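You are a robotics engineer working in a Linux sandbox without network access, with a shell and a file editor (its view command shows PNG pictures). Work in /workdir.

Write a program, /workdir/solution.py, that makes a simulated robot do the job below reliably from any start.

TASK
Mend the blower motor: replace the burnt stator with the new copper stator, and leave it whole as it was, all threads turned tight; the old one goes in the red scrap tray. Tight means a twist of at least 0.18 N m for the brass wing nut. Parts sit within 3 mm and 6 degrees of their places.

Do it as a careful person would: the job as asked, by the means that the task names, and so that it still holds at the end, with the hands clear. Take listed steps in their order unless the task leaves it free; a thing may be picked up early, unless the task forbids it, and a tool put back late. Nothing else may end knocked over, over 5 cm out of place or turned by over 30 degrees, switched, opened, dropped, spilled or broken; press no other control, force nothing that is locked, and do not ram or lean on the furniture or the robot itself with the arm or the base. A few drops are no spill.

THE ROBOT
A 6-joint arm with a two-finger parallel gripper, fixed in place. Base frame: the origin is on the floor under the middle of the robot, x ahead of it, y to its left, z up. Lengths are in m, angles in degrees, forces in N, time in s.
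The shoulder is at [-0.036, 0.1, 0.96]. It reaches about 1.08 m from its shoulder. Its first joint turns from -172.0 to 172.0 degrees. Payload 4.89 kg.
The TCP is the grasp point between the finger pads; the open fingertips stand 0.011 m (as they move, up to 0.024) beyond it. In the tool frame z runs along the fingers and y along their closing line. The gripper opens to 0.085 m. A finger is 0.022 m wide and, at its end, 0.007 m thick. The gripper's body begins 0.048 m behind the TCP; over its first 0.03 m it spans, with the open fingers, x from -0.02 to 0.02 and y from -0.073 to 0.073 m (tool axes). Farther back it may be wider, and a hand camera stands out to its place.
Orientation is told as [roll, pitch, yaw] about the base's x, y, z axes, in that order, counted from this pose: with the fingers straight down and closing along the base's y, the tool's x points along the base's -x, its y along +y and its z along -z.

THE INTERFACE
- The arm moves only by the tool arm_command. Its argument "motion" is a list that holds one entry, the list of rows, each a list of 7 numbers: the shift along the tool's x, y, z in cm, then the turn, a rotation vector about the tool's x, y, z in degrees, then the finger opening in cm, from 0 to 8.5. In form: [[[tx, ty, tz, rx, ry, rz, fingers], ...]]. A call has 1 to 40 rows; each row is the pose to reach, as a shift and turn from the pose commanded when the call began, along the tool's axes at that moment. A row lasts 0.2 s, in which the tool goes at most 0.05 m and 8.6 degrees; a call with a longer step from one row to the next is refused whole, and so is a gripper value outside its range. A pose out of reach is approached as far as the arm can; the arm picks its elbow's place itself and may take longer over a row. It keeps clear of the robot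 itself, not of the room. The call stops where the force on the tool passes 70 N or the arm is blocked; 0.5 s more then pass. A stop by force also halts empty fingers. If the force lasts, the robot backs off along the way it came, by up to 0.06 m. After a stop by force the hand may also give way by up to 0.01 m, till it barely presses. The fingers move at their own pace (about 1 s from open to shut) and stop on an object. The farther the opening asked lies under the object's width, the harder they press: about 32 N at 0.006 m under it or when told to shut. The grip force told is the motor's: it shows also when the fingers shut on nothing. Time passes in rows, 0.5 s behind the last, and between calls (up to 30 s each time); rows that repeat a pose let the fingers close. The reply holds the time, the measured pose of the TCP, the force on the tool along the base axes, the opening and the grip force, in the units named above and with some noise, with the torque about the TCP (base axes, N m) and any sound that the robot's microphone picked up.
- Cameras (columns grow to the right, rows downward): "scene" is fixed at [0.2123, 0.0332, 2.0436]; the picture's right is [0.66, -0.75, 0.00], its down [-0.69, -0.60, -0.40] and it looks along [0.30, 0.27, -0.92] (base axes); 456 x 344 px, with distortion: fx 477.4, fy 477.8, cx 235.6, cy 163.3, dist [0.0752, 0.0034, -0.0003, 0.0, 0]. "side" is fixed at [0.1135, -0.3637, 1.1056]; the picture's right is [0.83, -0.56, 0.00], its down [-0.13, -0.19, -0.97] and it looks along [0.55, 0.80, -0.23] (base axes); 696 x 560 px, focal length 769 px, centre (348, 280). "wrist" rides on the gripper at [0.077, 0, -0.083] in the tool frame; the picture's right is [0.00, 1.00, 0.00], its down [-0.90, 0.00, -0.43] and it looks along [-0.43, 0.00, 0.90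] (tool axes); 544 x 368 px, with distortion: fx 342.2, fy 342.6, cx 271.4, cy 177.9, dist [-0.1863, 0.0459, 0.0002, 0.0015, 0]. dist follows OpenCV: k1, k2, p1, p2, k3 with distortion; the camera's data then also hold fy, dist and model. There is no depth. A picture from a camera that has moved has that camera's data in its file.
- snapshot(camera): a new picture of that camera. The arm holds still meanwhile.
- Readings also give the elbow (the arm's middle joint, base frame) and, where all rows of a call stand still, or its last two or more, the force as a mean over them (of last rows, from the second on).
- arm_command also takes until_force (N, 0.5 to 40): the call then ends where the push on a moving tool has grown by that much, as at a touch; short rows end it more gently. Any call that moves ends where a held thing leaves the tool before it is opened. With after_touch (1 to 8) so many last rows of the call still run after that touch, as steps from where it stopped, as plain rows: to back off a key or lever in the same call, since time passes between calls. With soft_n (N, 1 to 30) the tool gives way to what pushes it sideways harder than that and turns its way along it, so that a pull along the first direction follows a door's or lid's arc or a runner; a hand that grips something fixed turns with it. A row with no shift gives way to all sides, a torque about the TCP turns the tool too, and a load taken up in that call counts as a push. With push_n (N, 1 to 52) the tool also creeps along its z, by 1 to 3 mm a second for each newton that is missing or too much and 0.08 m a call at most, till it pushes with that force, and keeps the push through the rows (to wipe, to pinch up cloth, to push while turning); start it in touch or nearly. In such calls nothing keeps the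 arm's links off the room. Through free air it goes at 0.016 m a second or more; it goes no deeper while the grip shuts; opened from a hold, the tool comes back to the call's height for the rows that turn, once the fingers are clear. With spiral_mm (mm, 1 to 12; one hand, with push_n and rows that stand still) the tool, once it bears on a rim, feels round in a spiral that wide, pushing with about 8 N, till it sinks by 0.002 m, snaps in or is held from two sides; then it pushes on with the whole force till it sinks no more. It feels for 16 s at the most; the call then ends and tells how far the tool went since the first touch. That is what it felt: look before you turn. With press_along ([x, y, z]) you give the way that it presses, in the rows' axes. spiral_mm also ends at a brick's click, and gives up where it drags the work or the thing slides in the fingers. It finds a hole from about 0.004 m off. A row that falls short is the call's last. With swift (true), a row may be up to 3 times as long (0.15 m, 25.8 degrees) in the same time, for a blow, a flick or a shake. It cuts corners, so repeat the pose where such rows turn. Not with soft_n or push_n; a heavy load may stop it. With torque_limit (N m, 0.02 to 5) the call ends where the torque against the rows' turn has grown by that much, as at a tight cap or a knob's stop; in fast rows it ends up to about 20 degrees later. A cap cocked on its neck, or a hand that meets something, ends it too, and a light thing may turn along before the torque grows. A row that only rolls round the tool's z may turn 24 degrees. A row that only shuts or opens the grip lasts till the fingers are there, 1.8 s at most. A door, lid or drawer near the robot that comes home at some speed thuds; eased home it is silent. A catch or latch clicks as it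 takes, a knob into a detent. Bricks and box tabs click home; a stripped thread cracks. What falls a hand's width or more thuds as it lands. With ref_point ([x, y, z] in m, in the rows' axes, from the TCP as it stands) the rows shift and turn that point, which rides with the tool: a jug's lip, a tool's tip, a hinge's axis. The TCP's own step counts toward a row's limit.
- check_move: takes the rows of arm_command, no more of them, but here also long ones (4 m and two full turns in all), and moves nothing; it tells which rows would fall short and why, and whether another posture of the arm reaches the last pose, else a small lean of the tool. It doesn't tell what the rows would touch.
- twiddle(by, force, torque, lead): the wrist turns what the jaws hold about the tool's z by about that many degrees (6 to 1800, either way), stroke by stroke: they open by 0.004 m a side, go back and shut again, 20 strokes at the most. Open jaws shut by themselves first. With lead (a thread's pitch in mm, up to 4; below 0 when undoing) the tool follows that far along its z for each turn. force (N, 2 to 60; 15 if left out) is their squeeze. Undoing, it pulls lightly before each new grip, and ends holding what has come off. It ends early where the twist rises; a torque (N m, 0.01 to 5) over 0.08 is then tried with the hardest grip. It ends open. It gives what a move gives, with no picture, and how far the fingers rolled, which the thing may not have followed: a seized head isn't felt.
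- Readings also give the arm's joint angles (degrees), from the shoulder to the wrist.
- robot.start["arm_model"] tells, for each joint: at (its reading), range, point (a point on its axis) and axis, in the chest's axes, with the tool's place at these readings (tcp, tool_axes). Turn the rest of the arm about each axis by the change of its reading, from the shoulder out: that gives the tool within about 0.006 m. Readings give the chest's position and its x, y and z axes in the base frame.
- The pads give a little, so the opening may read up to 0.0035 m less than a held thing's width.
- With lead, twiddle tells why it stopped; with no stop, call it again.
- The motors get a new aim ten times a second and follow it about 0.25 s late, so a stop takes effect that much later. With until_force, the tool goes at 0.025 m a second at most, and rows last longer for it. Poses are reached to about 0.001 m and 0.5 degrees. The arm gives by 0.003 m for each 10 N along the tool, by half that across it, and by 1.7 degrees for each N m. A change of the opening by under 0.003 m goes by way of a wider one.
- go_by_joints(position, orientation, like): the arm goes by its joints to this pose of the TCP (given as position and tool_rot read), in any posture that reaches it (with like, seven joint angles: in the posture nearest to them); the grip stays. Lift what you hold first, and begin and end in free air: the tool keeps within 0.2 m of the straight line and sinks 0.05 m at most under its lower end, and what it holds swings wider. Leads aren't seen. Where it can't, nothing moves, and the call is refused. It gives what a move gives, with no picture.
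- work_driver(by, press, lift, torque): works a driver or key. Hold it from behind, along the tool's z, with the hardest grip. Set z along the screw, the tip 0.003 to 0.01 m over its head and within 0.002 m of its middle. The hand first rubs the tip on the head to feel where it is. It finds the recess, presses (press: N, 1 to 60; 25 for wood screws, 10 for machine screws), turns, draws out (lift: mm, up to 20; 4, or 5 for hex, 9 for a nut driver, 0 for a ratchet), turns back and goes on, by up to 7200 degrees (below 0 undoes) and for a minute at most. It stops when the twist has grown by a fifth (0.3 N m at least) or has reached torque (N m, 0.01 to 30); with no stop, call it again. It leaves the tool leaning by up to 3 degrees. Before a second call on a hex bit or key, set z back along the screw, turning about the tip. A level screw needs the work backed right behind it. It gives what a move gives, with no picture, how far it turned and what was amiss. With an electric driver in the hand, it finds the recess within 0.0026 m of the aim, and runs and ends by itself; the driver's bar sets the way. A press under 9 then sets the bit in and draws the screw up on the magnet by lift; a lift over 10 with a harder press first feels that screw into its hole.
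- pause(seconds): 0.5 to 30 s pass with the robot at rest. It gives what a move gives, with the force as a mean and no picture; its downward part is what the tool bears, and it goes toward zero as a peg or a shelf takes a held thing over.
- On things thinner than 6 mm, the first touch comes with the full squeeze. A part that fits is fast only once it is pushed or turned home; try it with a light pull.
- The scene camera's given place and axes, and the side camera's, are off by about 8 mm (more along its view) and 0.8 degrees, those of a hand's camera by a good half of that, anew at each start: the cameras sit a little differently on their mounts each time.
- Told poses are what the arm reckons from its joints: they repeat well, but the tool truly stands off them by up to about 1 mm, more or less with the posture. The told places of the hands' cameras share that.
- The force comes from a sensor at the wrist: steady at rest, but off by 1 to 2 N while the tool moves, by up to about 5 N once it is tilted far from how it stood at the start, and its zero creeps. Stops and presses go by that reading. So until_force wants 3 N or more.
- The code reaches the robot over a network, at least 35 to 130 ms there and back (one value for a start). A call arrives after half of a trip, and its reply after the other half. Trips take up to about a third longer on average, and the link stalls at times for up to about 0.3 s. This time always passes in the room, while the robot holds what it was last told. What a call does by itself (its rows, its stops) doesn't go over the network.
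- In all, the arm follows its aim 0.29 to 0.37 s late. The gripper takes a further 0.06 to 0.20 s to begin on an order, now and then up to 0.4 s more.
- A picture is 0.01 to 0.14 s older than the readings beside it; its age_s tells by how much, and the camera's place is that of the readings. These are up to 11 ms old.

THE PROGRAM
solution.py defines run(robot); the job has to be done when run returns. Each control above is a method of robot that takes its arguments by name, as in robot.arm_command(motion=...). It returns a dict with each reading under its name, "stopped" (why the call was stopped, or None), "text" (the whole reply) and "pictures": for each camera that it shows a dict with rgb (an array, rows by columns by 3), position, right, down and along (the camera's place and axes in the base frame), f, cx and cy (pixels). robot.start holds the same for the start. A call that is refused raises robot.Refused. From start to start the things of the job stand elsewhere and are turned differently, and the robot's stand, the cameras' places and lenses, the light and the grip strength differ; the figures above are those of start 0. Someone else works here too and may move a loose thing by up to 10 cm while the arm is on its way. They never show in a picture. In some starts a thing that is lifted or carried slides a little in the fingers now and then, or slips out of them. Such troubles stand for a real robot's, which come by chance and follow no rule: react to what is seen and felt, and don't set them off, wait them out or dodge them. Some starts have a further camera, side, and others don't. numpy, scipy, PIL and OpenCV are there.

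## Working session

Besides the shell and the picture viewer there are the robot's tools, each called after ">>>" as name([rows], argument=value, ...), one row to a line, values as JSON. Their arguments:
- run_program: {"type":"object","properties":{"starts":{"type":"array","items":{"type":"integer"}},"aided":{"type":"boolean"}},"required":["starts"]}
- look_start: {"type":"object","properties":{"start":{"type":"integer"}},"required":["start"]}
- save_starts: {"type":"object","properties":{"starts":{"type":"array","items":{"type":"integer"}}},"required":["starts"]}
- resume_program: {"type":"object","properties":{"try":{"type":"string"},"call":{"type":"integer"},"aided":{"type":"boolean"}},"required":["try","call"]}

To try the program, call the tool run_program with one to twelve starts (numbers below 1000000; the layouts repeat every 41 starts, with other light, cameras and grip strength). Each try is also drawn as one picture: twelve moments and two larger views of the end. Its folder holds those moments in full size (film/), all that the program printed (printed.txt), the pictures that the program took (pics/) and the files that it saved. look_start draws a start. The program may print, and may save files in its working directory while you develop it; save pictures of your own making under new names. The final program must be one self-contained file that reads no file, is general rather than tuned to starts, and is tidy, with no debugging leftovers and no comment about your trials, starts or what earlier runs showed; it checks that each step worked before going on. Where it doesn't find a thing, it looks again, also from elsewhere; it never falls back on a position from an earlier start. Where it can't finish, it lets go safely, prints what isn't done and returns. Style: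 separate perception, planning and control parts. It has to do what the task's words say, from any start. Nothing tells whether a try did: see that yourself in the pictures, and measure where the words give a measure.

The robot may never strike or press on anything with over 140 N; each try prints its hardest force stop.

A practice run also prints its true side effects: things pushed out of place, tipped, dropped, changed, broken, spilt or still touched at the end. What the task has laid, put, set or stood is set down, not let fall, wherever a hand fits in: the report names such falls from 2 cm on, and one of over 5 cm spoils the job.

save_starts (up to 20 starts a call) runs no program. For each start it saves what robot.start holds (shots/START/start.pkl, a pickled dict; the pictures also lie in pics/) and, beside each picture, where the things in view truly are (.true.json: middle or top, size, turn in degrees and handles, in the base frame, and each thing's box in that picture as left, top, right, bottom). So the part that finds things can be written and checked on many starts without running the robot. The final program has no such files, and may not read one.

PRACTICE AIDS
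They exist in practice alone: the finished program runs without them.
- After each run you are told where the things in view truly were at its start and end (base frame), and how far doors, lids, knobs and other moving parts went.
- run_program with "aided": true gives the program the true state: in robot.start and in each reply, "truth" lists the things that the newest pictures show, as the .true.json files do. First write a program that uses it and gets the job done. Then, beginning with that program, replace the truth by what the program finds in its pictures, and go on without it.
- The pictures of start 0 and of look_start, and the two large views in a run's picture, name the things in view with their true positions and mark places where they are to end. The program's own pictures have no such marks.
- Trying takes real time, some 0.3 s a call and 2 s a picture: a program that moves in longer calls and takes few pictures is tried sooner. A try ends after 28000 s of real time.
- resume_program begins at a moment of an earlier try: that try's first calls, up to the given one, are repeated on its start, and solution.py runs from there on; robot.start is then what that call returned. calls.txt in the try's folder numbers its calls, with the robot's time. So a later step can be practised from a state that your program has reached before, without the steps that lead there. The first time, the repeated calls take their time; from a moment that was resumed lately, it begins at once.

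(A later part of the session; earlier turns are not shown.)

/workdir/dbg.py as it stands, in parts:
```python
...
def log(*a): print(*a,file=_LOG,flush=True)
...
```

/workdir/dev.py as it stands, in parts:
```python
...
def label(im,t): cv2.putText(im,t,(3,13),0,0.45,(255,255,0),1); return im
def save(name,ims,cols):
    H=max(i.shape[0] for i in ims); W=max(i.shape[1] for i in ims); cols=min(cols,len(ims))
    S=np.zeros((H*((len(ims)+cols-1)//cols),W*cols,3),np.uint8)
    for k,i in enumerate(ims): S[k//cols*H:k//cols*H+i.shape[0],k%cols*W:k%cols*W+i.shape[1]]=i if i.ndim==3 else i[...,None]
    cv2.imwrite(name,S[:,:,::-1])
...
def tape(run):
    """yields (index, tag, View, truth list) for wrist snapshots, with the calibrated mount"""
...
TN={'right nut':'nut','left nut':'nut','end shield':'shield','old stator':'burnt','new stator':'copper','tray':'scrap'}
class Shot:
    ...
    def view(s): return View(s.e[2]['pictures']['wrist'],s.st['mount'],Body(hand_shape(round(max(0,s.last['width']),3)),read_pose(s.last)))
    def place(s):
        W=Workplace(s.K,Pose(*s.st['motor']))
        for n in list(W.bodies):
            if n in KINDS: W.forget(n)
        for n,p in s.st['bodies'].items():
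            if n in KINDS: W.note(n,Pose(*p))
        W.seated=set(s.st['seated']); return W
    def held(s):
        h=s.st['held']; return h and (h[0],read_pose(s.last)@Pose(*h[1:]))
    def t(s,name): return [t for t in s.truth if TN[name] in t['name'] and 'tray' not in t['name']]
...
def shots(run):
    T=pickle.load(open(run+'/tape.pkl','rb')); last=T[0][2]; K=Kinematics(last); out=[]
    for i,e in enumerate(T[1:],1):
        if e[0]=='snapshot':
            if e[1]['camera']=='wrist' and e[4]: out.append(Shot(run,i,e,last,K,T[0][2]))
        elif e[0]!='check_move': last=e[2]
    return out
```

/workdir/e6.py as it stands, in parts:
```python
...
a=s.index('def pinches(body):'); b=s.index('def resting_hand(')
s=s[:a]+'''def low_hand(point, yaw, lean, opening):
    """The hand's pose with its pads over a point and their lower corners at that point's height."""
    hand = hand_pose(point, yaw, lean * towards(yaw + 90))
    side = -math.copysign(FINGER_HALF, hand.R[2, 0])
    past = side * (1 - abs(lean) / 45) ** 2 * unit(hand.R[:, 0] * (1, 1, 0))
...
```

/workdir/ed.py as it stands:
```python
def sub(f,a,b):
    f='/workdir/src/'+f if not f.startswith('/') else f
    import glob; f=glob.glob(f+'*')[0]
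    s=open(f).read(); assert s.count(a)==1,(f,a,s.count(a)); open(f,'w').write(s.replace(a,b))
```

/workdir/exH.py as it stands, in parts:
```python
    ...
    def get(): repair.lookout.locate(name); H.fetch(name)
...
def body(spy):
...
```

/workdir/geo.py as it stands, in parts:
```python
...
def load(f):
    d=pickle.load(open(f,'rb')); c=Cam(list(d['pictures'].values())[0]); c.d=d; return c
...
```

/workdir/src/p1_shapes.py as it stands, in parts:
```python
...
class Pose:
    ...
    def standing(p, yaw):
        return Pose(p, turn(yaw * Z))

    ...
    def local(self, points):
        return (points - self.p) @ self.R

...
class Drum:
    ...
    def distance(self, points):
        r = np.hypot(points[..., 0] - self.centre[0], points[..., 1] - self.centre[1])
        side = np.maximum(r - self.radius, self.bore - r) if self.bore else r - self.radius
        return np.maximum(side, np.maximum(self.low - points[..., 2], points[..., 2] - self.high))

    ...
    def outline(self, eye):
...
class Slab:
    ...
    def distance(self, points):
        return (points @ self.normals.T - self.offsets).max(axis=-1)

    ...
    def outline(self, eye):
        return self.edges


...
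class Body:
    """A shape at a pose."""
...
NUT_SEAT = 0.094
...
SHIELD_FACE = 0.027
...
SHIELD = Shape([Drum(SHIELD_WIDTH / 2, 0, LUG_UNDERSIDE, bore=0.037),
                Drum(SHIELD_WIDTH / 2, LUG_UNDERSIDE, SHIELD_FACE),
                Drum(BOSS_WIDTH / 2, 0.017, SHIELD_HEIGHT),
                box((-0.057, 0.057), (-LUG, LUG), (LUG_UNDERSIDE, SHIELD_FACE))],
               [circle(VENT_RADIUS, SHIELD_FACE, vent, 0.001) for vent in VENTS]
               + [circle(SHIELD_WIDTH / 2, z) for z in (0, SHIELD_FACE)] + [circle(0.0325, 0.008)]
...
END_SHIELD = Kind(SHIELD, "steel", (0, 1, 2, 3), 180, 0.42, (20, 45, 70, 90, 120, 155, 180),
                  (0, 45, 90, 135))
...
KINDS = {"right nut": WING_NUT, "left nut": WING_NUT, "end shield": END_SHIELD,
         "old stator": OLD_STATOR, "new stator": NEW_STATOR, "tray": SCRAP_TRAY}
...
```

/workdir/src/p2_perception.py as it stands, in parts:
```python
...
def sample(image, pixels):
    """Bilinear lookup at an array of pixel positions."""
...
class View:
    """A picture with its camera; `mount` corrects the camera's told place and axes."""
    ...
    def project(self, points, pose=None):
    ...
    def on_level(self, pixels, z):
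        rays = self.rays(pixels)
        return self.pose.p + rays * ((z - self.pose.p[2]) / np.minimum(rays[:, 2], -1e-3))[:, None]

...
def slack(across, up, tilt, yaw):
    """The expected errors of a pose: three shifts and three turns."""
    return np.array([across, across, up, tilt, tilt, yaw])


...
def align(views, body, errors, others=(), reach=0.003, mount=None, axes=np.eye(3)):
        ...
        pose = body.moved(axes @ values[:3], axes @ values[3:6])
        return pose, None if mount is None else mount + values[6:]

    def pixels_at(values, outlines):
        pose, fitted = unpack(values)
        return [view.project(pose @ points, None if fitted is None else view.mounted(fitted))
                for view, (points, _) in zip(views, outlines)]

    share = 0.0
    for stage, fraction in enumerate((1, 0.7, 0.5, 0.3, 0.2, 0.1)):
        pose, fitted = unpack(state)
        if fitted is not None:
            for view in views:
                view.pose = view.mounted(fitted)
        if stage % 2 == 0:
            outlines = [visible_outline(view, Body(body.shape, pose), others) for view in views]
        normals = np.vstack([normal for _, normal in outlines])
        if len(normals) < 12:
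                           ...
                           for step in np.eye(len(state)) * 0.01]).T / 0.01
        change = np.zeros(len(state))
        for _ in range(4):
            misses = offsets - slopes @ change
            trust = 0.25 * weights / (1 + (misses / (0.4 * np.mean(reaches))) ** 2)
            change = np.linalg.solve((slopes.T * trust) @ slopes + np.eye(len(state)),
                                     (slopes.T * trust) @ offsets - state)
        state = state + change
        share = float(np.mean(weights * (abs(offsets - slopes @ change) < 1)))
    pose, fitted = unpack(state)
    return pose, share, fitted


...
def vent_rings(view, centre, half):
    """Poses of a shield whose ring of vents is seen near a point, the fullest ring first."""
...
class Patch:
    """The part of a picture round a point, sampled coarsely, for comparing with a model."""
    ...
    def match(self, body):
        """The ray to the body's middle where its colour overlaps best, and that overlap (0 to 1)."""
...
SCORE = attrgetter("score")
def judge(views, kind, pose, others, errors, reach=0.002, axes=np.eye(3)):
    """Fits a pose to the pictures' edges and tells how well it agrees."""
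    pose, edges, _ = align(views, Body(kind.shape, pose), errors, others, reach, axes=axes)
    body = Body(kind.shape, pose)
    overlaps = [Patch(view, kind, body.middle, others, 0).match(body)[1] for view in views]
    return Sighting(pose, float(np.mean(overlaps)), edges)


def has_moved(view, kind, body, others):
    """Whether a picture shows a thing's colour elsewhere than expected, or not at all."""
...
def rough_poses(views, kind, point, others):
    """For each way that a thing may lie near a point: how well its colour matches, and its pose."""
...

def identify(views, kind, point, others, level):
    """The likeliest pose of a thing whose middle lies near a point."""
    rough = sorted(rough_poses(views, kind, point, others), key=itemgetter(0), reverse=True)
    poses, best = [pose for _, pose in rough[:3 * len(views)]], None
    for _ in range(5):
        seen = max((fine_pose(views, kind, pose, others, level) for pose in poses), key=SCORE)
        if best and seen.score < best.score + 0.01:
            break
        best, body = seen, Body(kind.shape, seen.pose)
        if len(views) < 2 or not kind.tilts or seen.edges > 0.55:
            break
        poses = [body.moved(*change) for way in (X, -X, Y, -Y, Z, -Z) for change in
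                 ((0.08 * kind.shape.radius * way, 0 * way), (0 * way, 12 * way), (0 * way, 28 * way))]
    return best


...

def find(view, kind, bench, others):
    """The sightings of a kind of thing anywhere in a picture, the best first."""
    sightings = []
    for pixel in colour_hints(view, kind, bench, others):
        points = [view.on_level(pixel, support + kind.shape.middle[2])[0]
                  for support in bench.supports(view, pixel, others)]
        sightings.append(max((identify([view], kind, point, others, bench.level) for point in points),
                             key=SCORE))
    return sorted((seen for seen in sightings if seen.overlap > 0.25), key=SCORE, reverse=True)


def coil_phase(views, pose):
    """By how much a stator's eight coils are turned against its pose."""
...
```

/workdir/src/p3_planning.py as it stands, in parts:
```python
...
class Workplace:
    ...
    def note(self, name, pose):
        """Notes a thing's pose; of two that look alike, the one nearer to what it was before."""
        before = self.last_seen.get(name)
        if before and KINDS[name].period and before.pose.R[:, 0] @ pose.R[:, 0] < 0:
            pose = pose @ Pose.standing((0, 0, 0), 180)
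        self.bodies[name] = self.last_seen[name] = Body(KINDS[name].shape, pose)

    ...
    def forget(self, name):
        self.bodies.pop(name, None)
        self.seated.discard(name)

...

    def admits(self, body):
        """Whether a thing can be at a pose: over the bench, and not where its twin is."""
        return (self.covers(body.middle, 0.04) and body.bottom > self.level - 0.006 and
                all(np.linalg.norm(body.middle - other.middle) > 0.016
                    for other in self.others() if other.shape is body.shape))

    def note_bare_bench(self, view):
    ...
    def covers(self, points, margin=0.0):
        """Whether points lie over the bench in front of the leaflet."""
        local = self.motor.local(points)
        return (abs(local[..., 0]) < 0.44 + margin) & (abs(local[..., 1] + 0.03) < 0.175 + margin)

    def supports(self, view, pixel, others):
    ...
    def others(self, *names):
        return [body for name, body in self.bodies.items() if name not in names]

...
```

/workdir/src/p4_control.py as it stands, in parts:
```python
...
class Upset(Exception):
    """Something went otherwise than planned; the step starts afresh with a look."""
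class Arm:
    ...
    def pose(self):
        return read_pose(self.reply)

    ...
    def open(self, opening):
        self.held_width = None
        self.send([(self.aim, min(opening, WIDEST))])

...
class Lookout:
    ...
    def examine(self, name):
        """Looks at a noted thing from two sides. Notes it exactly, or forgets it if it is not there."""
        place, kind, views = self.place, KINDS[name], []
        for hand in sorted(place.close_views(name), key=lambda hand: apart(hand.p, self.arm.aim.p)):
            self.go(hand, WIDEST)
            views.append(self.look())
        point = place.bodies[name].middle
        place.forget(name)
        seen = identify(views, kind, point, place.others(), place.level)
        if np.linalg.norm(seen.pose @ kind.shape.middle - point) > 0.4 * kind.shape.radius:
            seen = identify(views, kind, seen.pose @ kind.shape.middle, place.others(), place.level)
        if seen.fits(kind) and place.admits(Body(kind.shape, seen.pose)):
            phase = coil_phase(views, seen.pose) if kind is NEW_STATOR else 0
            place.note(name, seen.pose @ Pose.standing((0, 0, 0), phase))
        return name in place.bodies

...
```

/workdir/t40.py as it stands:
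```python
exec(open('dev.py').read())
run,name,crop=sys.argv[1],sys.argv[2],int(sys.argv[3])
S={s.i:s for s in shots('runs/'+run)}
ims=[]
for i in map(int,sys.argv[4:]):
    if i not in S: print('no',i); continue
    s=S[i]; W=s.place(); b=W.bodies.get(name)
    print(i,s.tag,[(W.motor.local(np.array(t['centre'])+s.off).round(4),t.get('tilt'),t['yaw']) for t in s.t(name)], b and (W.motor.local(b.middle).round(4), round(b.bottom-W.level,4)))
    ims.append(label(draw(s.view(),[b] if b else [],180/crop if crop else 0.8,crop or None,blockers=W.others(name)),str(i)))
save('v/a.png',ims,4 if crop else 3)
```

View /workdir/v/a.png

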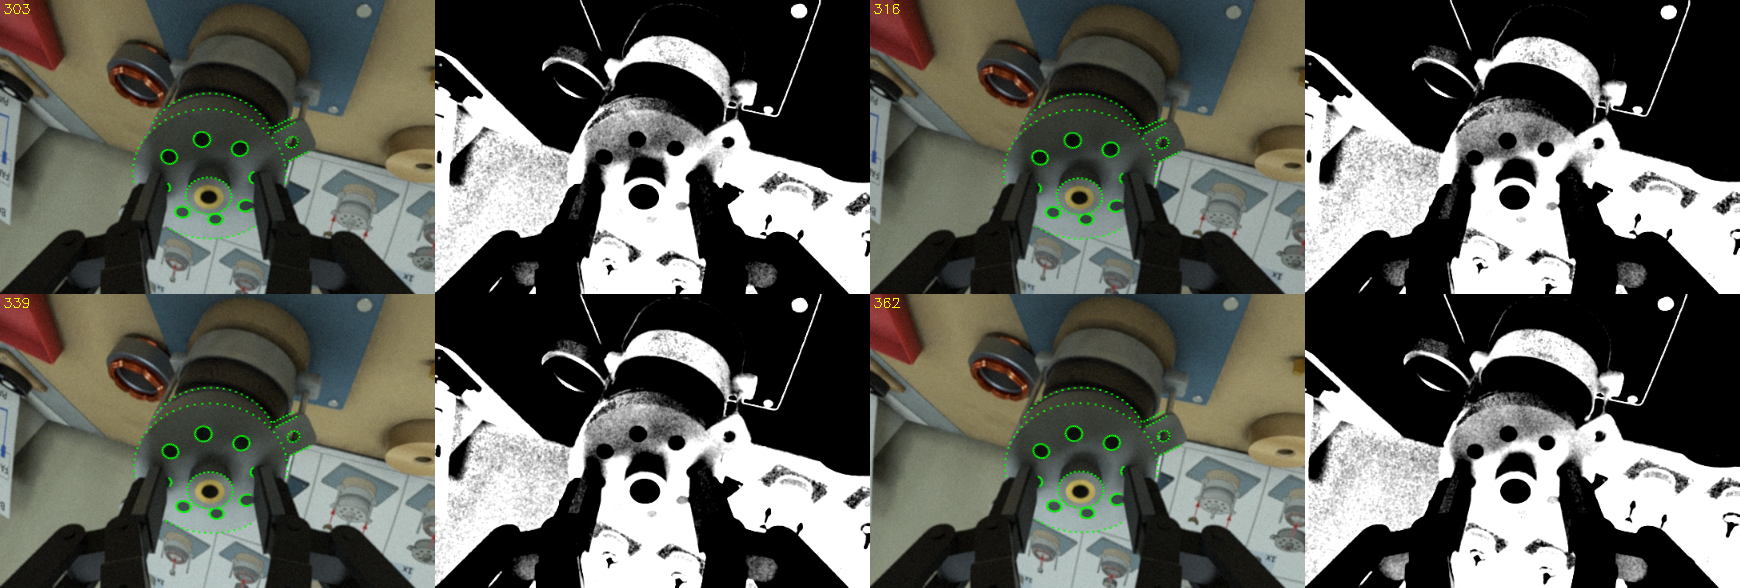

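```bash
cd /workdir; cat > t42.py <<'E'
exec(open('dev.py').read())
import re
for run in sorted(glob.glob('runs/02[5-9]*')+glob.glob('runs/030*')):
    try: L=open(run+'/log.txt').read()
    except Exception: continue
    ms=list(re.finditer(r'^UPSET (\d+) the (.*) is not where it was',L,re.M))
    if not ms: continue
    S={s.i:s for s in shots(run)}
    for m in ms:
        s=S[int(m[1])]; name=m[2]; W=s.place(); b=W.bodies[name]; v=s.view(); kind=KINDS[name]; others=W.others(name)
        h=s.held()
        if h: others.append(Body(KINDS[h[0]].shape,h[1]))
        (_,here),(ray,best)=(Patch(v,kind,b.middle,others,m).match(b) for m in (0,0.6*kind.shape.radius))
        ts=[t for t in s.truth if TN[name] in t['name']]
        d=min([np.linalg.norm((b.middle-s.off-t.get('centre',t.get('top')))[:2]) for t in ts] or [9])
        print(s.id,name,'true shift %.0f'%(d*1000),'here %.2f best %.2f miss %.1f'%(here,best,1000*np.linalg.norm(np.cross(ray,b.middle-v.pose.p))),'edges %.2f'%judge([v],kind,b.pose,others,slack(0.001,0,0,2*bool(kind.period))).edges)
E
python3 t42.py; grep -v '^  ' runs/030_start5/log.txt | awk '/DROP.*shield/{f=1} f' | head -30 | cut -c1-200
```

```text
025s16:146 new stator true shift 73 here -0.00 best 0.11 miss 19.5 edges 0.08
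025s9:193 end shield true shift 97 here -0.00 best 0.19 miss 39.1 edges 0.01
026s12:159 end shield true shift 82 here 0.02 best 0.28 miss 51.7 edges 0.02
027s0:137 end shield true shift 1 here 0.93 best 0.95 miss 47.0 edges 0.74
027s0:151 end shield true shift 1 here 0.91 best 0.96 miss 47.1 edges 0.77
027s0:201 end shield true shift 219 here 0.39 best 0.69 miss 26.5 edges 0.12
027s27:147 end shield true shift 192 here 0.81 best 0.98 miss 53.5 edges 0.10
027s27:297 end shield true shift 2 here 0.47 best 0.56 miss 20.0 edges 0.18
027s27:321 end shield true shift 1 here 0.57 best 0.59 miss 10.0 edges 0.17
027s27:331 end shield true shift 0 here 0.55 best 0.59 miss 10.6 edges 0.17
027s27:375 end shield true shift 9000 here 0.59 best 0.72 miss 9.7 edges 0.10
027s27:388 end shield true shift 2 here 0.57 best 0.72 miss 9.7 edges 0.11
027s28:144 end shield true shift 252 here 0.88 best 0.94 miss 27.9 edges 0.18
027s28:154 end shield true shift 201 here 0.57 best 0.95 miss 39.4 edges 0.15
027s28:170 end shield true shift 223 here 0.74 best 0.97 miss 37.0 edges 0.21
027s28:203 end shield true shift 562 here 0.93 best 0.97 miss 41.4 edges 0.14
027s4:149 old stator true shift 0 here 0.56 best 0.57 miss 25.5 edges 0.27
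027s4:183 old stator true shift 1 here 0.46 best 0.52 miss 7.7 edges 0.33
027s4:314 end shield true shift 68 here 0.08 best 0.47 miss 51.8 edges 0.06
027s8:282 end shield true shift 1 here 0.56 best 0.67 miss 17.0 edges 0.17
027s8:292 end shield true shift 2 here 0.54 best 0.67 miss 23.5 edges 0.13
029s0:120 right nut true shift 88 here 0.00 best 0.00 miss 16.0 edges 0.02
029s12:246 right nut true shift 50 here 0.00 best 0.00 miss 16.0 edges 0.02
030s13:292 end shield true shift 1 here 0.12 best 0.21 miss 46.9 edges 0.49
030s27:113 right nut true shift 68 here 0.00 best 0.00 miss 16.0 edges 0.01
030s3:303 end shield true shift 1 here 0.63 best 0.87 miss 41.6 edges 0.63
030s3:316 end shield true shift 0 here 0.63 best 0.87 miss 41.6 edges 0.64
030s3:339 end shield true shift 1 here 0.63 best 0.87 miss 41.6 edges 0.66
030s3:362 end shield true shift 0 here 0.66 best 0.88 miss 42.9 edges 0.59
030s3:372 end shield true shift 150 here 0.77 best 0.96 miss 29.6 edges 0.19
030s3:389 end shield true shift 0 here 0.65 best 0.88 miss 42.8 edges 0.64
030s3:432 end shield true shift 0 here 0.79 best 0.91 miss 46.1 edges 0.64
030s3:445 end shield true shift 0 here 0.78 best 0.90 miss 46.1 edges 0.63
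030s8:237 right nut true shift 2 here 0.56 best 0.76 miss 3.9 edges 0.21
030s9:109 right nut true shift 94 here 0.00 best 0.00 miss 16.0 edges 0.01
DROP 255 end shield carry at [-0.02  -0.058  0.17 ]
STEP get call 258 t 611.4
FIND end shield ov 0.81 ed 0.78 err [-2.9  5.1  7.8] tilt 6/7 dyaw 1.7; ov 0.82 ed 0.56 err [-268.8  -97.6   18.9] tilt 47/7 dyaw -43.4;
IDENT 264 end shield ov 0.89 ed 0.86 err [0.9 0.7 0.5] tilt 7/7 dyaw 0.5
JUDGE 266 end shield ov 0.82 ed 0.75 err [1.2 0.7 0.5] tilt 7/7 dyaw 0.5
JUDGE 269 end shield ov 0.78 ed 0.73 err [1.  0.5 0.5] tilt 7/7 dyaw 0.6
TOOK end shield lean 7 in part 0 w 0.0220/0.0220
CYCLE ok end shield 36 s
DROP 274 end shield carry at [0.036 0.004 0.147]
STEP get call 277 t 654.5
FIND end shield ov 0.67 ed 0.61 err [-87.    8.1  -2.4] tilt 47/60 dyaw -64.3; ov 0.67 ed 0.60 err [-88.2   7.7  -2.9] tilt 47/60 dyaw -64.1;
IDENT 283 end shield ov 0.65 ed 0.23 err [-62.1 -26.9   5.7] tilt 0/60 dyaw -17.8
IDENT 283 end shield ov 0.93 ed 0.29 err [-62.3 -72.3  30.6] tilt 114/60 dyaw 80.3
IDENT 287 end shield ov 0.63 ed 0.23 err [-66.  -21.5  22.8] tilt 0/60 dyaw 84.9
IDENT 287 end shield ov 0.88 ed 0.24 err [-48.5 -78.4  29.9] tilt 0/60 dyaw -77.0
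FIND end shield ov 0.95 ed 0.21 err [ 55.4 -51.4  -6. ] tilt 118/60 dyaw 28.4; ov 0.66 ed 0.31 err [-35.2 -23.5 -25.1] tilt 0/60 dyaw -14.6;
IDENT 293 end shield ov 0.77 ed 0.28 err [ 43.7 -41.2  70.3] tilt 62/60 dyaw 58.3
IDENT 293 end shield ov 0.91 ed 0.48 err [ 18.6 -77.8  55.7] tilt 58/60 dyaw 21.2
IDENT 297 end shield ov 0.83 ed 0.40 err [-31.5 -48.8  15.8] tilt 122/60 dyaw 53.9
IDENT 297 end shield ov 0.96 ed 0.18 err [-14.7 -72.6  39.5] tilt 48/60 dyaw 56.0
FIND end shield ov 0.63 ed 0.17 err [-306.1  107.1  -25.1] tilt 0/60 dyaw 79.3; ov 0.66 ed 0.20 err [-269.2  134.1   12.6] tilt 89/60 dyaw -13.1;
IDENT 303 end shield ov 0.65 ed 0.13 err [-304.8   89.6  -47.3] tilt 144/60 dyaw -25.7
IDENT 303 end shield ov 0.64 ed 0.12 err [-302.1   93.5  -46.9] tilt 156/60 dyaw 73.8
IDENT 307 end shield ov 0.59 ed 0.11 err [-294.5  115.7   -3.4] tilt 45/60 dyaw -13.1
IDENT 307 end shield ov 0.63 ed 0.10 err [-303.5   89.8  -36.7] tilt 0/60 dyaw -27.0
FIND end shield ov 0.81 ed 0.27 err [ 72.6 -37.4 -25.3] tilt 177/60 dyaw -15.6; ov 0.61 ed 0.21 err [132.5 101.6  86.2] tilt 68/60 dyaw -56.1;
IDENT 313 end shield ov 0.76 ed 0.26 err [ 66.5 -25.7  57.5] tilt 122/60 dyaw 12.9
IDENT 313 end shield ov 0.93 ed 0.18 err [ 86.6 -65.3  79.1] tilt 0/60 dyaw 88.8
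IDENT 317 end shield ov 0.55 ed 0.37 err [150.2  40.3  93.5] tilt 112/60 dyaw 15.4
IDENT 317 end shield ov 0.92 ed 0.22 err [151.4 -40.1  66. ] tilt 0/60 dyaw -8.1
```

```bash
cd /workdir; python3 - <<'E'
from ed import sub
sub('p4','''        if has_moved(view, kind, body, others):
            self.place.forget(name)
            raise Upset(f"the {name} is not where it was")
        errors = slack(0.001, 0, 0, 2 * bool(kind.period))
        self.place.note(name, judge([view], kind, body.pose, others, errors).pose)
''','''        seen = judge([view], kind, body.pose, others, slack(0.001, 0, 0, 2 * bool(kind.period)))
        if seen.edges < 0.45 and has_moved(view, kind, body, others):
            self.place.forget(name)
            raise Upset(f"the {name} is not where it was")
        self.place.note(name, seen.pose)
''')
E
python3 t40.py 030_start5 'end shield' 0 279 281 283 289 291 293
```

```text
279 get.locate.look_at [(array([0.1182, 0.1078, 0.045 ]), 60, -28.0)] None
281 get.locate.examine [(array([0.1182, 0.1078, 0.045 ]), 60, -28.0)] (array([0.2062, 0.1002, 0.0422]), np.float64(-0.0005))
283 get.locate.examine [(array([0.1182, 0.1078, 0.045 ]), 60, -28.0)] (array([0.2062, 0.1002, 0.0422]), np.float64(-0.0005))
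289 get.locate.look_at [(array([0.1182, 0.1078, 0.045 ]), 60, -28.0)] None
291 get.locate.examine [(array([0.1182, 0.1078, 0.045 ]), 60, -28.0)] (array([0.0639, 0.1599, 0.0385]), np.float64(-0.0004))
293 get.locate.examine [(array([0.1182, 0.1078, 0.045 ]), 60, -28.0)] (array([0.0639, 0.1599, 0.0385]), np.float64(-0.0004))
```

View /workdir/v/a.png

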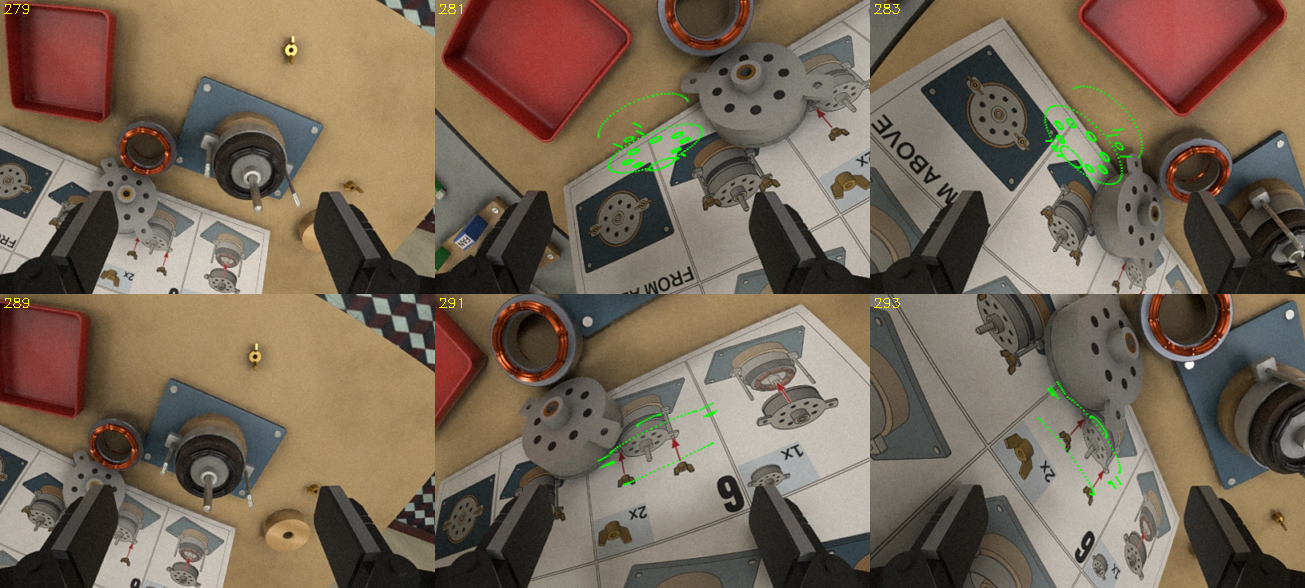

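```bash
cd /workdir; grep -v '^  ' runs/030_start13/log.txt | awk '/DROP.*old stator/{f++} f>=2' | head -24 | cut -c1-200; grep snap runs/030_start13/log.txt | awk '$1>530 && $1<585{print $1,$4}' | tr '\n' ';'; python3 t40.py 030_start13 'old stator' 0 541 543 545 553 555 557
```

```text
535 get.locate.look_at;537 get.locate.examine;539 get.locate.examine;541 get.locate.examine;543 get.locate.examine;545 get.locate.look_at;547 get.locate.examine;549 get.locate.examine;551 get.locate.look_at;553 get.locate.examine;555 get.locate.examine;557 pick_anyhow.pick.confirm;560 pick_anyhow.pick.confirm;567 get.locate.examine;569 get.locate.examine;571 get.locate.look_at;573 get.locate.examine;575 get.locate.examine;577 pick_anyhow.pick.confirm;580 pick_anyhow.pick.confirm;541 get.locate.examine [(array([-1.0971,  0.3368, -0.699 ]), 90, 85.0)] (array([ 0.1485, -0.0184,  0.019 ]), np.float64(0.0))
543 get.locate.examine [(array([-1.0971,  0.3368, -0.699 ]), 90, 85.0)] (array([ 0.1485, -0.0184,  0.019 ]), np.float64(0.0))
545 get.locate.look_at [(array([-1.0971,  0.3368, -0.699 ]), 90, 85.0)] None
553 get.locate.examine [(array([-1.0971,  0.3368, -0.699 ]), 90, 85.0)] (array([0.4485, 0.1262, 0.0329]), np.float64(-0.0002))
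555 get.locate.examine [(array([-1.0971,  0.3368, -0.699 ]), 90, 85.0)] (array([0.4485, 0.1262, 0.0329]), np.float64(-0.0002))
557 pick_anyhow.pick.confirm [(array([-1.0971,  0.3368, -0.699 ]), 90, 85.0)] (array([0.4545, 0.1287, 0.0271]), np.float64(0.0016))
```

View /workdir/v/a.png

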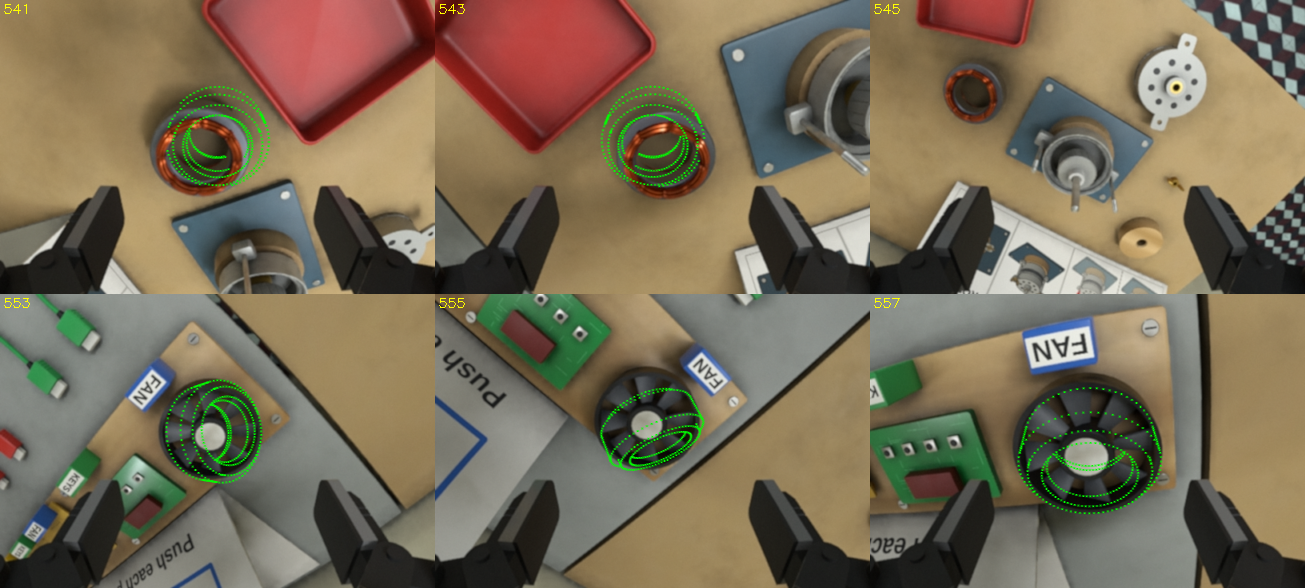

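```bash
cd /workdir; grep -E '^IDENT (555|575|569)' runs/030_start13/log.txt; cat > t43.py <<'E'
exec(open('dev.py').read())
ims=[]
for run in sorted(glob.glob('runs/026*')):
    T=pickle.load(open(run+'/tape.pkl','rb')); S=shots(run); W=S[-1].place()
    v=View(T[0][2]['pictures']['scene'])
    xs,ys=np.meshgrid(np.arange(-0.6,0.6,0.003),np.arange(0.3,-0.35,-0.003))
    P=W.motor@np.stack([xs,ys,0*xs],-1)
    im=sample(v.rgb,v.project(P)).copy()
    for x in (-0.44,0.44): cv2.line(im,(int((x+.6)/.003),0),(int((x+.6)/.003),216),(0,255,0),1)
    for x in (-0.36,0.36): cv2.line(im,(int((x+.6)/.003),0),(int((x+.6)/.003),216),(0,255,255),1)
    ims.append(label(im,run[-8:]))
save('v/a.png',ims,3)
E
python3 t43.py
```

```text
IDENT 555 old stator ov 0.56 ed 0.30 err [ -207.3 -1552.3   725.8] tilt 15/90 dyaw -5.4
IDENT 569 old stator ov 0.53 ed 0.31 err [ -213.  -1553.    724.8] tilt 0/90 dyaw 5.3
IDENT 575 old stator ov 0.58 ed 0.28 err [ -212.9 -1552.8   725.9] tilt 0/90 dyaw -12.6
IDENT 575 old stator ov 0.59 ed 0.31 err [ -210.9 -1551.1   728.3] tilt 10/90 dyaw 7.8
```

View /workdir/v/a.png

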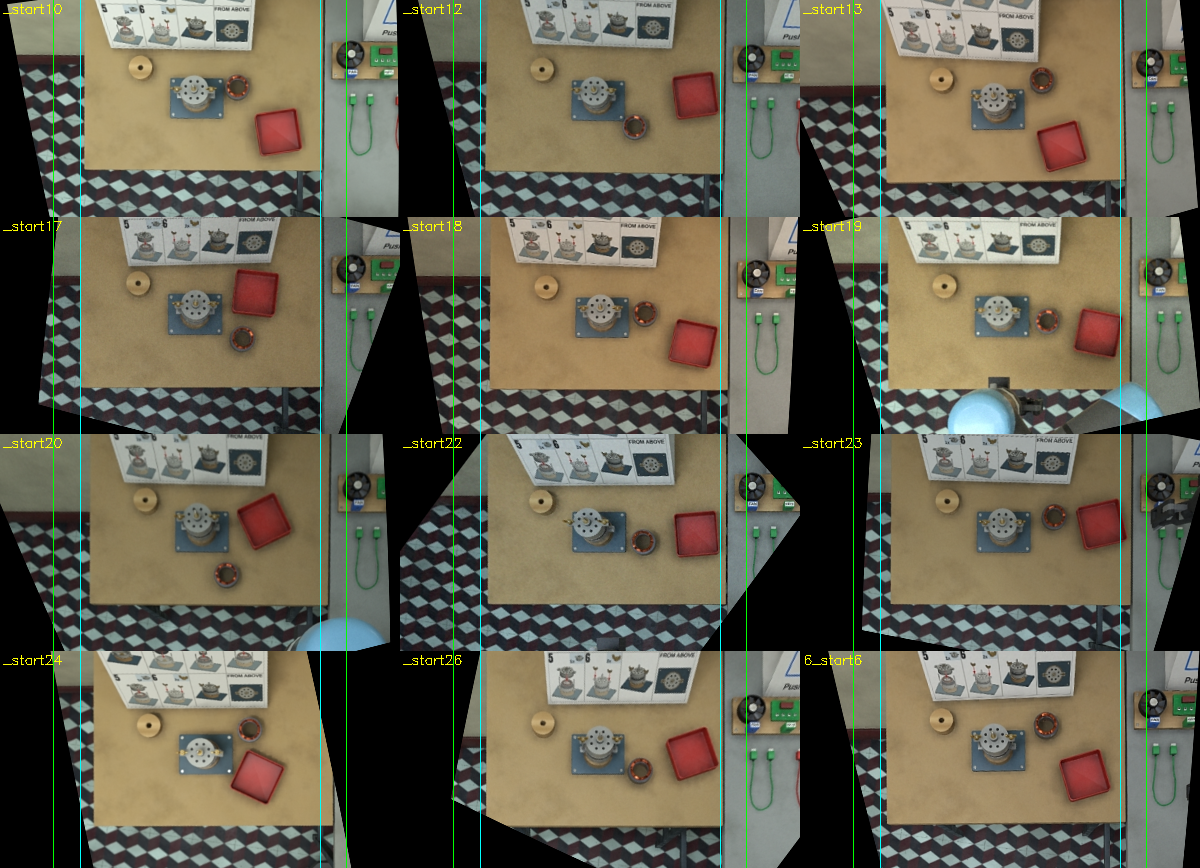

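```bash
cd /workdir; cp -r src src_bak5; python3 - <<'E'
from ed import sub
sub('p3','''        local = self.motor.local(points)
        return (abs(local[..., 0]) < 0.44 + margin) & (abs(local[..., 1] + 0.03) < 0.175 + margin)
''','''        local = self.motor.local(points)
        return (abs(local[..., 0] - 0.02) < 0.35 + margin) & (abs(local[..., 1] + 0.03) < 0.175 + margin)
''')
sub('p3','''    def admits(self, body):
        """Whether a thing can be at a pose: over the bench, and not where its twin is."""
        return (self.covers(body.middle, 0.04) and body.bottom > self.level - 0.006 and
                all(np.linalg.norm(body.middle - other.middle) > 0.016
                    for other in self.others() if other.shape is body.shape))
''','''    def admits(self, body, doubt=0.006):
        """Whether a thing can be at a pose: over the bench, and not in the leaflet or its twin."""
        return (self.covers(body.middle, 0.04) and body.bottom > self.level - doubt
                and self.bodies["leaflet"].distance(body.middle) > 0
                and all(np.linalg.norm(body.middle - other.middle) > 0.016
                        for other in self.others() if other.shape is body.shape))
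''')
sub('p2','''    share = 0.0
    for stage, fraction''','''    share, fewest = 0.0, 0.2 * len(views) * len(body.shape.outline(np.zeros(3)))
    for stage, fraction''')
sub('p2','''        share = float(np.mean(weights * (abs(offsets - slopes @ change) < 1)))
''','''        share = float(np.sum(weights * (abs(offsets - slopes @ change) < 1)) / max(len(weights), fewest))
''')
sub('p2','''def identify(views, kind, point, others, level):
    """The likeliest pose of a thing whose middle lies near a point."""
    rough = sorted(rough_poses(views, kind, point, others), key=itemgetter(0), reverse=True)
    poses, best = [pose for _, pose in rough[:3 * len(views)]], None
''','''def identify(views, kind, point, others, level, guesses=()):
    """The likeliest pose of a thing whose middle lies near a point."""
    rough = sorted(rough_poses(views, kind, point, others), key=itemgetter(0), reverse=True)
    poses, best = [*guesses, *(pose for _, pose in rough[:3 * len(views)])], None
''')
sub('p2','''def find(view, kind, bench, others):
    """The sightings of a kind of thing anywhere in a picture, the best first."""
    sightings = []
''','''def vent_sightings(view, bench, others):
    """Sightings of the shield by its ring of vents, which stands out even against other grey."""
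    errors = np.array([0.002, 0.002, 0.012, 5, 5, 4])
    for height in (SHIELD_FACE, NUT_SEAT):
        for ring in vent_rings(view, view.on_level(view.centre, bench.level + height)[0], 0.3):
            if bench.admits(Body(SHIELD, ring), 0.04):
                yield max((judge([view], END_SHIELD, ring @ Pose.standing((0, 0, 0), yaw), others, errors,
                                 0.003, view.pose.R) for yaw in range(0, 180, 45)), key=SCORE)


def find(view, kind, bench, others):
    """The sightings of a kind of thing anywhere in a picture, the best first."""
    sightings = sorted(vent_sightings(view, bench, others), key=SCORE)[-1:] if kind is END_SHIELD else []
''')
sub('p2','''    return sorted((seen for seen in sightings if seen.overlap > 0.25), key=SCORE, reverse=True)
''','''    return sorted((seen for seen in sightings
                   if seen.overlap > 0.25 and bench.admits(Body(kind.shape, seen.pose), 0.02)),
                  key=SCORE, reverse=True)
''')
sub('p4','''        point = place.bodies[name].middle
        place.forget(name)
        seen = identify(views, kind, point, place.others(), place.level)
        if np.linalg.norm(seen.pose @ kind.shape.middle - point) > 0.4 * kind.shape.radius:
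''','''        noted = place.bodies[name]
        place.forget(name)
        seen = identify(views, kind, noted.middle, place.others(), place.level, [noted.pose])
        if np.linalg.norm(seen.pose @ kind.shape.middle - noted.middle) > 0.4 * kind.shape.radius:
''')
E
cat > t44.py <<'E'
exec(open('dev.py').read())
import re
from multiprocessing import Pool
name=sys.argv[2]; most=int(sys.argv[3])
def job(run):
    try: S={s.i:s for s in shots(run)}
    except Exception: return ''
    out=[]; n=0; lastc=None; cnt=0
    L=open(run+'/log.txt').read()
    for m in re.finditer(r'^  (\d+) snap wrist \S*look_at\nFIND '+('left nut' if 'nut' in name else name),L,re.M):
        s=S[int(m[1])]; ts=s.t(name)
        if not ts: continue
        t=ts[0]; W=s.place(); loc=W.motor.local(np.array(t['centre']))
        if loc[2]<-0.05: continue
        cnt=cnt+1 if lastc is not None and np.linalg.norm(loc-lastc)<0.003 else 0; lastc=loc
        if cnt>=most: continue
        W.forget(name); t0=time.time(); r=find(s.view(),KINDS[name],W,W.others())
        out.append('%s at %s tilt %s: '%(s.id,loc.round(2),t.get('tilt'))+'; '.join('e%.0f t%.0f ov%.2f ed%.2f'%(1000*np.linalg.norm(x.pose@KINDS[name].shape.middle-s.off-t['centre']),x.pose.tilt,x.overlap,x.edges) for x in r[:3])+' %.1fs'%(time.time()-t0))
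    return '\n'.join(out)
if __name__=='__main__':
    for o in Pool(2).imap(job,sorted(sum((glob.glob('runs/'+p) for p in sys.argv[1].split(',')),[]))):
        if o: print(o,flush=True)
E
OMP_NUM_THREADS=1 python3 t44.py '027*,030*' 'end shield' 2
```

```text
027s0:121 at [-0.01 -0.02  0.11] tilt 45: e1 t45 ov0.90 ed0.86; e213 t44 ov0.94 ed0.49; e218 t43 ov0.91 ed0.48 9.3s
027s0:131 at [-0.01 -0.02  0.11] tilt 45: e1 t45 ov0.90 ed0.84; e9 t155 ov0.86 ed0.24; e325 t46 ov0.56 ed0.09 6.3s
027s2:259 at [-0.06 -0.15  0.02] tilt 0: e1 t0 ov0.90 ed0.84; e3 t0 ov0.90 ed0.82; e303 t38 ov0.95 ed0.44 7.2s
027s2:277 at [-0.06 -0.15  0.02] tilt 0: e1 t0 ov0.90 ed0.85; e2 t1 ov0.90 ed0.84; e208 t179 ov0.53 ed0.20 5.9s
027s25:137 at [-0.05 -0.13  0.02] tilt 0: e1 t0 ov0.89 ed0.86; e2 t1 ov0.89 ed0.86; e143 t0 ov0.28 ed0.49 5.8s
027s27:141 at [-0.  -0.   0.1] tilt 0: e1 t1 ov0.93 ed0.81; e3 t0 ov0.92 ed0.72; e185 t46 ov0.96 ed0.64 7.3s
027s27:151 at [-0.  -0.   0.1] tilt 0: e1 t0 ov0.95 ed0.81; e12 t0 ov0.91 ed0.36 3.0s
027s27:172 at [-0.07 -0.18  0.02] tilt 180: e1 t178 ov0.82 ed0.75; e185 t0 ov0.36 ed0.26; e326 t41 ov0.57 ed0.06 5.1s
027s27:301 at [-0.16 -0.17  0.02] tilt 180: e1 t178 ov0.84 ed0.72; e226 t0 ov0.54 ed0.30 5.7s
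027s27:325 at [-0.16 -0.17  0.02] tilt 180: e0 t178 ov0.86 ed0.75; e332 t44 ov0.94 ed0.12; e226 t0 ov0.54 ed0.29 6.6s
027s27:366 at [-0.17 -0.19  0.02] tilt 180: e1 t179 ov0.88 ed0.73; e244 t176 ov0.45 ed0.41; e329 t42 ov0.74 ed0.11 4.7s
027s27:379 at [-0.17 -0.2   0.02] tilt 180: e1 t178 ov0.86 ed0.73; e327 t42 ov0.88 ed0.19; e240 t0 ov0.53 ed0.34 5.5s
027s28:138 at [-0.01 -0.02  0.11] tilt 45: e1 t44 ov0.90 ed0.88; e33 t0 ov0.80 ed0.20; e365 t46 ov0.69 ed0.05 6.0s
027s28:148 at [-0.01 -0.02  0.11] tilt 45: e37 t0 ov0.33 ed0.27 2.3s
027s4:121 at [-0.03 -0.15  0.02] tilt 0: e1 t0 ov0.91 ed0.88; e3 t1 ov0.91 ed0.88; e312 t40 ov0.93 ed0.44 7.8s
027s4:308 at [-0.03 -0.15  0.02] tilt 0: e1 t0 ov0.90 ed0.86; e2 t1 ov0.91 ed0.85; e146 t0 ov0.49 ed0.34 5.3s
027s4:318 at [-0.09 -0.14  0.02] tilt 0: e1 t0 ov0.89 ed0.85; e2 t1 ov0.89 ed0.85; e283 t45 ov0.90 ed0.21 5.9s
027s4:334 at [-0.09 -0.14  0.02] tilt 0: e1 t0 ov0.90 ed0.86; e3 t1 ov0.90 ed0.86; e278 t157 ov0.83 ed0.13 6.2s
027s8:120 at [-0.1  -0.1   0.02] tilt 0: e1 t0 ov0.90 ed0.86; e2 t1 ov0.90 ed0.87; e272 t157 ov0.84 ed0.14 6.3s
027s8:276 at [ 0.07 -0.09  0.02] tilt 180: e1 t179 ov0.93 ed0.82; e128 t0 ov0.43 ed0.37 5.7s
027s8:286 at [ 0.07 -0.09  0.02] tilt 180: e1 t178 ov0.85 ed0.76; e104 t0 ov0.38 ed0.27 4.3s
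027s9:154 at [-0.04 -0.12  0.02] tilt 0: e1 t0 ov0.87 ed0.87; e1 t1 ov0.87 ed0.87; e334 t178 ov0.25 ed0.34 3.0s
027s9:298 at [-0.04 -0.12  0.02] tilt 0: e1 t0 ov0.88 ed0.86; e2 t0 ov0.88 ed0.86; e130 t0 ov0.41 ed0.35 5.2s
030s0:241 at [-0.02 -0.17  0.02] tilt 0: e1 t0 ov0.89 ed0.88; e2 t1 ov0.89 ed0.87; e322 t42 ov0.97 ed0.57 6.4s
030s0:260 at [-0.03  0.    0.12] tilt 32: e1 t33 ov0.93 ed0.79; e208 t47 ov0.82 ed0.42; e124 t0 ov0.79 ed0.18 5.8s
030s0:270 at [-0.03  0.    0.12] tilt 32: e1 t32 ov0.95 ed0.78; e133 t0 ov0.79 ed0.16; e294 t46 ov0.52 ed0.04 3.4s
030s0:327 at [ 0.11 -0.12  0.02] tilt 180: e1 t177 ov0.92 ed0.74; e163 t0 ov0.36 ed0.33 3.2s
030s13:268 at [ 0.07 -0.18  0.02] tilt 180: e1 t178 ov0.85 ed0.62; e314 t42 ov0.92 ed0.51; e200 t117 ov0.52 ed0.14 5.8s
030s13:296 at [-0.04 -0.14  0.04] tilt 93: e7 t92 ov0.86 ed0.33; e160 t124 ov0.57 ed0.07; e294 t47 ov0.49 ed0.13 6.9s
030s13:334 at [ 0.04 -0.11  0.02] tilt 6: e2 t7 ov0.91 ed0.80; e5 t0 ov0.89 ed0.56; e157 t0 ov0.41 ed0.16 4.5s
030s13:353 at [-0.01  0.02  0.11] tilt 45: e108 t0 ov0.76 ed0.11 4.4s
030s13:359 at [-0.    0.02  0.11] tilt 45: e138 t122 ov0.74 ed0.25; e294 t129 ov0.57 ed0.19; e324 t46 ov0.56 ed0.05 4.2s
030s2:280 at [-0.11  0.01  0.02] tilt 7: e2 t7 ov0.80 ed0.84; e6 t0 ov0.81 ed0.55; e159 t92 ov0.93 ed0.26 6.0s
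030s2:299 at [ 0.02 -0.08  0.03] tilt 7: e3 t7 ov0.90 ed0.82; e6 t0 ov0.89 ed0.45; e246 t41 ov0.93 ed0.35 7.9s
030s2:318 at [-0.08 -0.18  0.02] tilt 180: e1 t177 ov0.86 ed0.74; e352 t71 ov0.93 ed0.23; e237 t118 ov0.54 ed0.09 4.6s
030s2:342 at [-0.06 -0.14  0.04] tilt 93: e18 t95 ov0.82 ed0.72; e301 t38 ov0.98 ed0.41; e184 t122 ov0.60 ed0.27 6.3s
030s22:253 at [-0.04 -0.16  0.02] tilt 180: e1 t178 ov0.91 ed0.82; e200 t86 ov0.49 ed0.25 6.7s
030s27:278 at [ 0.29 -0.18  0.02] tilt 0: e390 t44 ov0.97 ed0.50; e393 t44 ov0.97 ed0.48; e317 t119 ov0.46 ed0.16 8.2s
030s27:288 at [ 0.29 -0.18  0.02] tilt 0: e661 t41 ov0.81 ed0.13; e658 t40 ov0.79 ed0.13; e333 t0 ov0.36 ed0.30 5.5s
030s27:343 at [-0.12 -0.11  0.02] tilt 180: e1 t178 ov0.82 ed0.68; e169 t0 ov0.33 ed0.27 5.6s
030s27:368 at [-0.05 -0.14  0.04] tilt 93: e19 t92 ov0.86 ed0.72; e142 t0 ov0.31 ed0.40; e324 t179 ov0.26 ed0.35 4.8s
030s27:407 at [ 0.02 -0.02  0.11] tilt 44: e1 t44 ov0.93 ed0.82; e206 t44 ov0.96 ed0.57; e32 t0 ov0.85 ed0.19 5.6s
030s3:265 at [ 0.05 -0.07  0.03] tilt 22: e3 t21 ov0.92 ed0.84; e258 t43 ov0.89 ed0.56; e10 t157 ov0.92 ed0.35 5.6s
030s3:288 at [-0.01 -0.02  0.11] tilt 44: e1 t44 ov0.88 ed0.74; e122 t155 ov0.76 ed0.23 2.2s
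030s3:294 at [-0.01 -0.02  0.11] tilt 44: e1 t44 ov0.89 ed0.74; e1 t44 ov0.89 ed0.73 4.2s
030s3:413 at [-0.   -0.02  0.11] tilt 44: e174 t46 ov0.95 ed0.39; e176 t46 ov0.93 ed0.37; e169 t46 ov0.91 ed0.37 5.8s
030s3:423 at [-0.   -0.02  0.11] tilt 44: e1 t45 ov0.87 ed0.79; e254 t90 ov0.90 ed0.20; e22 t178 ov0.82 ed0.24 7.2s
030s5:260 at [-0.13 -0.    0.02] tilt 7: e1 t6 ov0.83 ed0.86; e9 t6 ov0.81 ed0.78; e288 t47 ov0.82 ed0.53 3.5s
030s5:279 at [0.12 0.11 0.04] tilt 60: e1 t60 ov0.74 ed0.84; e88 t47 ov0.67 ed0.61; e90 t47 ov0.67 ed0.60 4.2s
030s5:289 at [0.12 0.11 0.04] tilt 60: e3 t60 ov0.62 ed0.85; e75 t118 ov0.95 ed0.21; e50 t0 ov0.66 ed0.31 4.7s
030s8:268 at [0.   0.   0.09] tilt 0: e0 t0 ov0.88 ed0.85; e43 t0 ov0.71 ed0.18 4.6s
030s8:288 at [-0.06 -0.11  0.02] tilt 179: e2 t179 ov0.76 ed0.74; e146 t0 ov0.35 ed0.26 4.5s
030s8:363 at [ 0.11 -0.07  0.04] tilt 35: e2 t35 ov0.88 ed0.86; e7 t34 ov0.89 ed0.80; e64 t0 ov0.35 ed0.24 4.0s
030s9:248 at [-0.22 -0.08  0.02] tilt 0: e1 t0 ov0.85 ed0.85; e1 t1 ov0.84 ed0.85 4.6s
```

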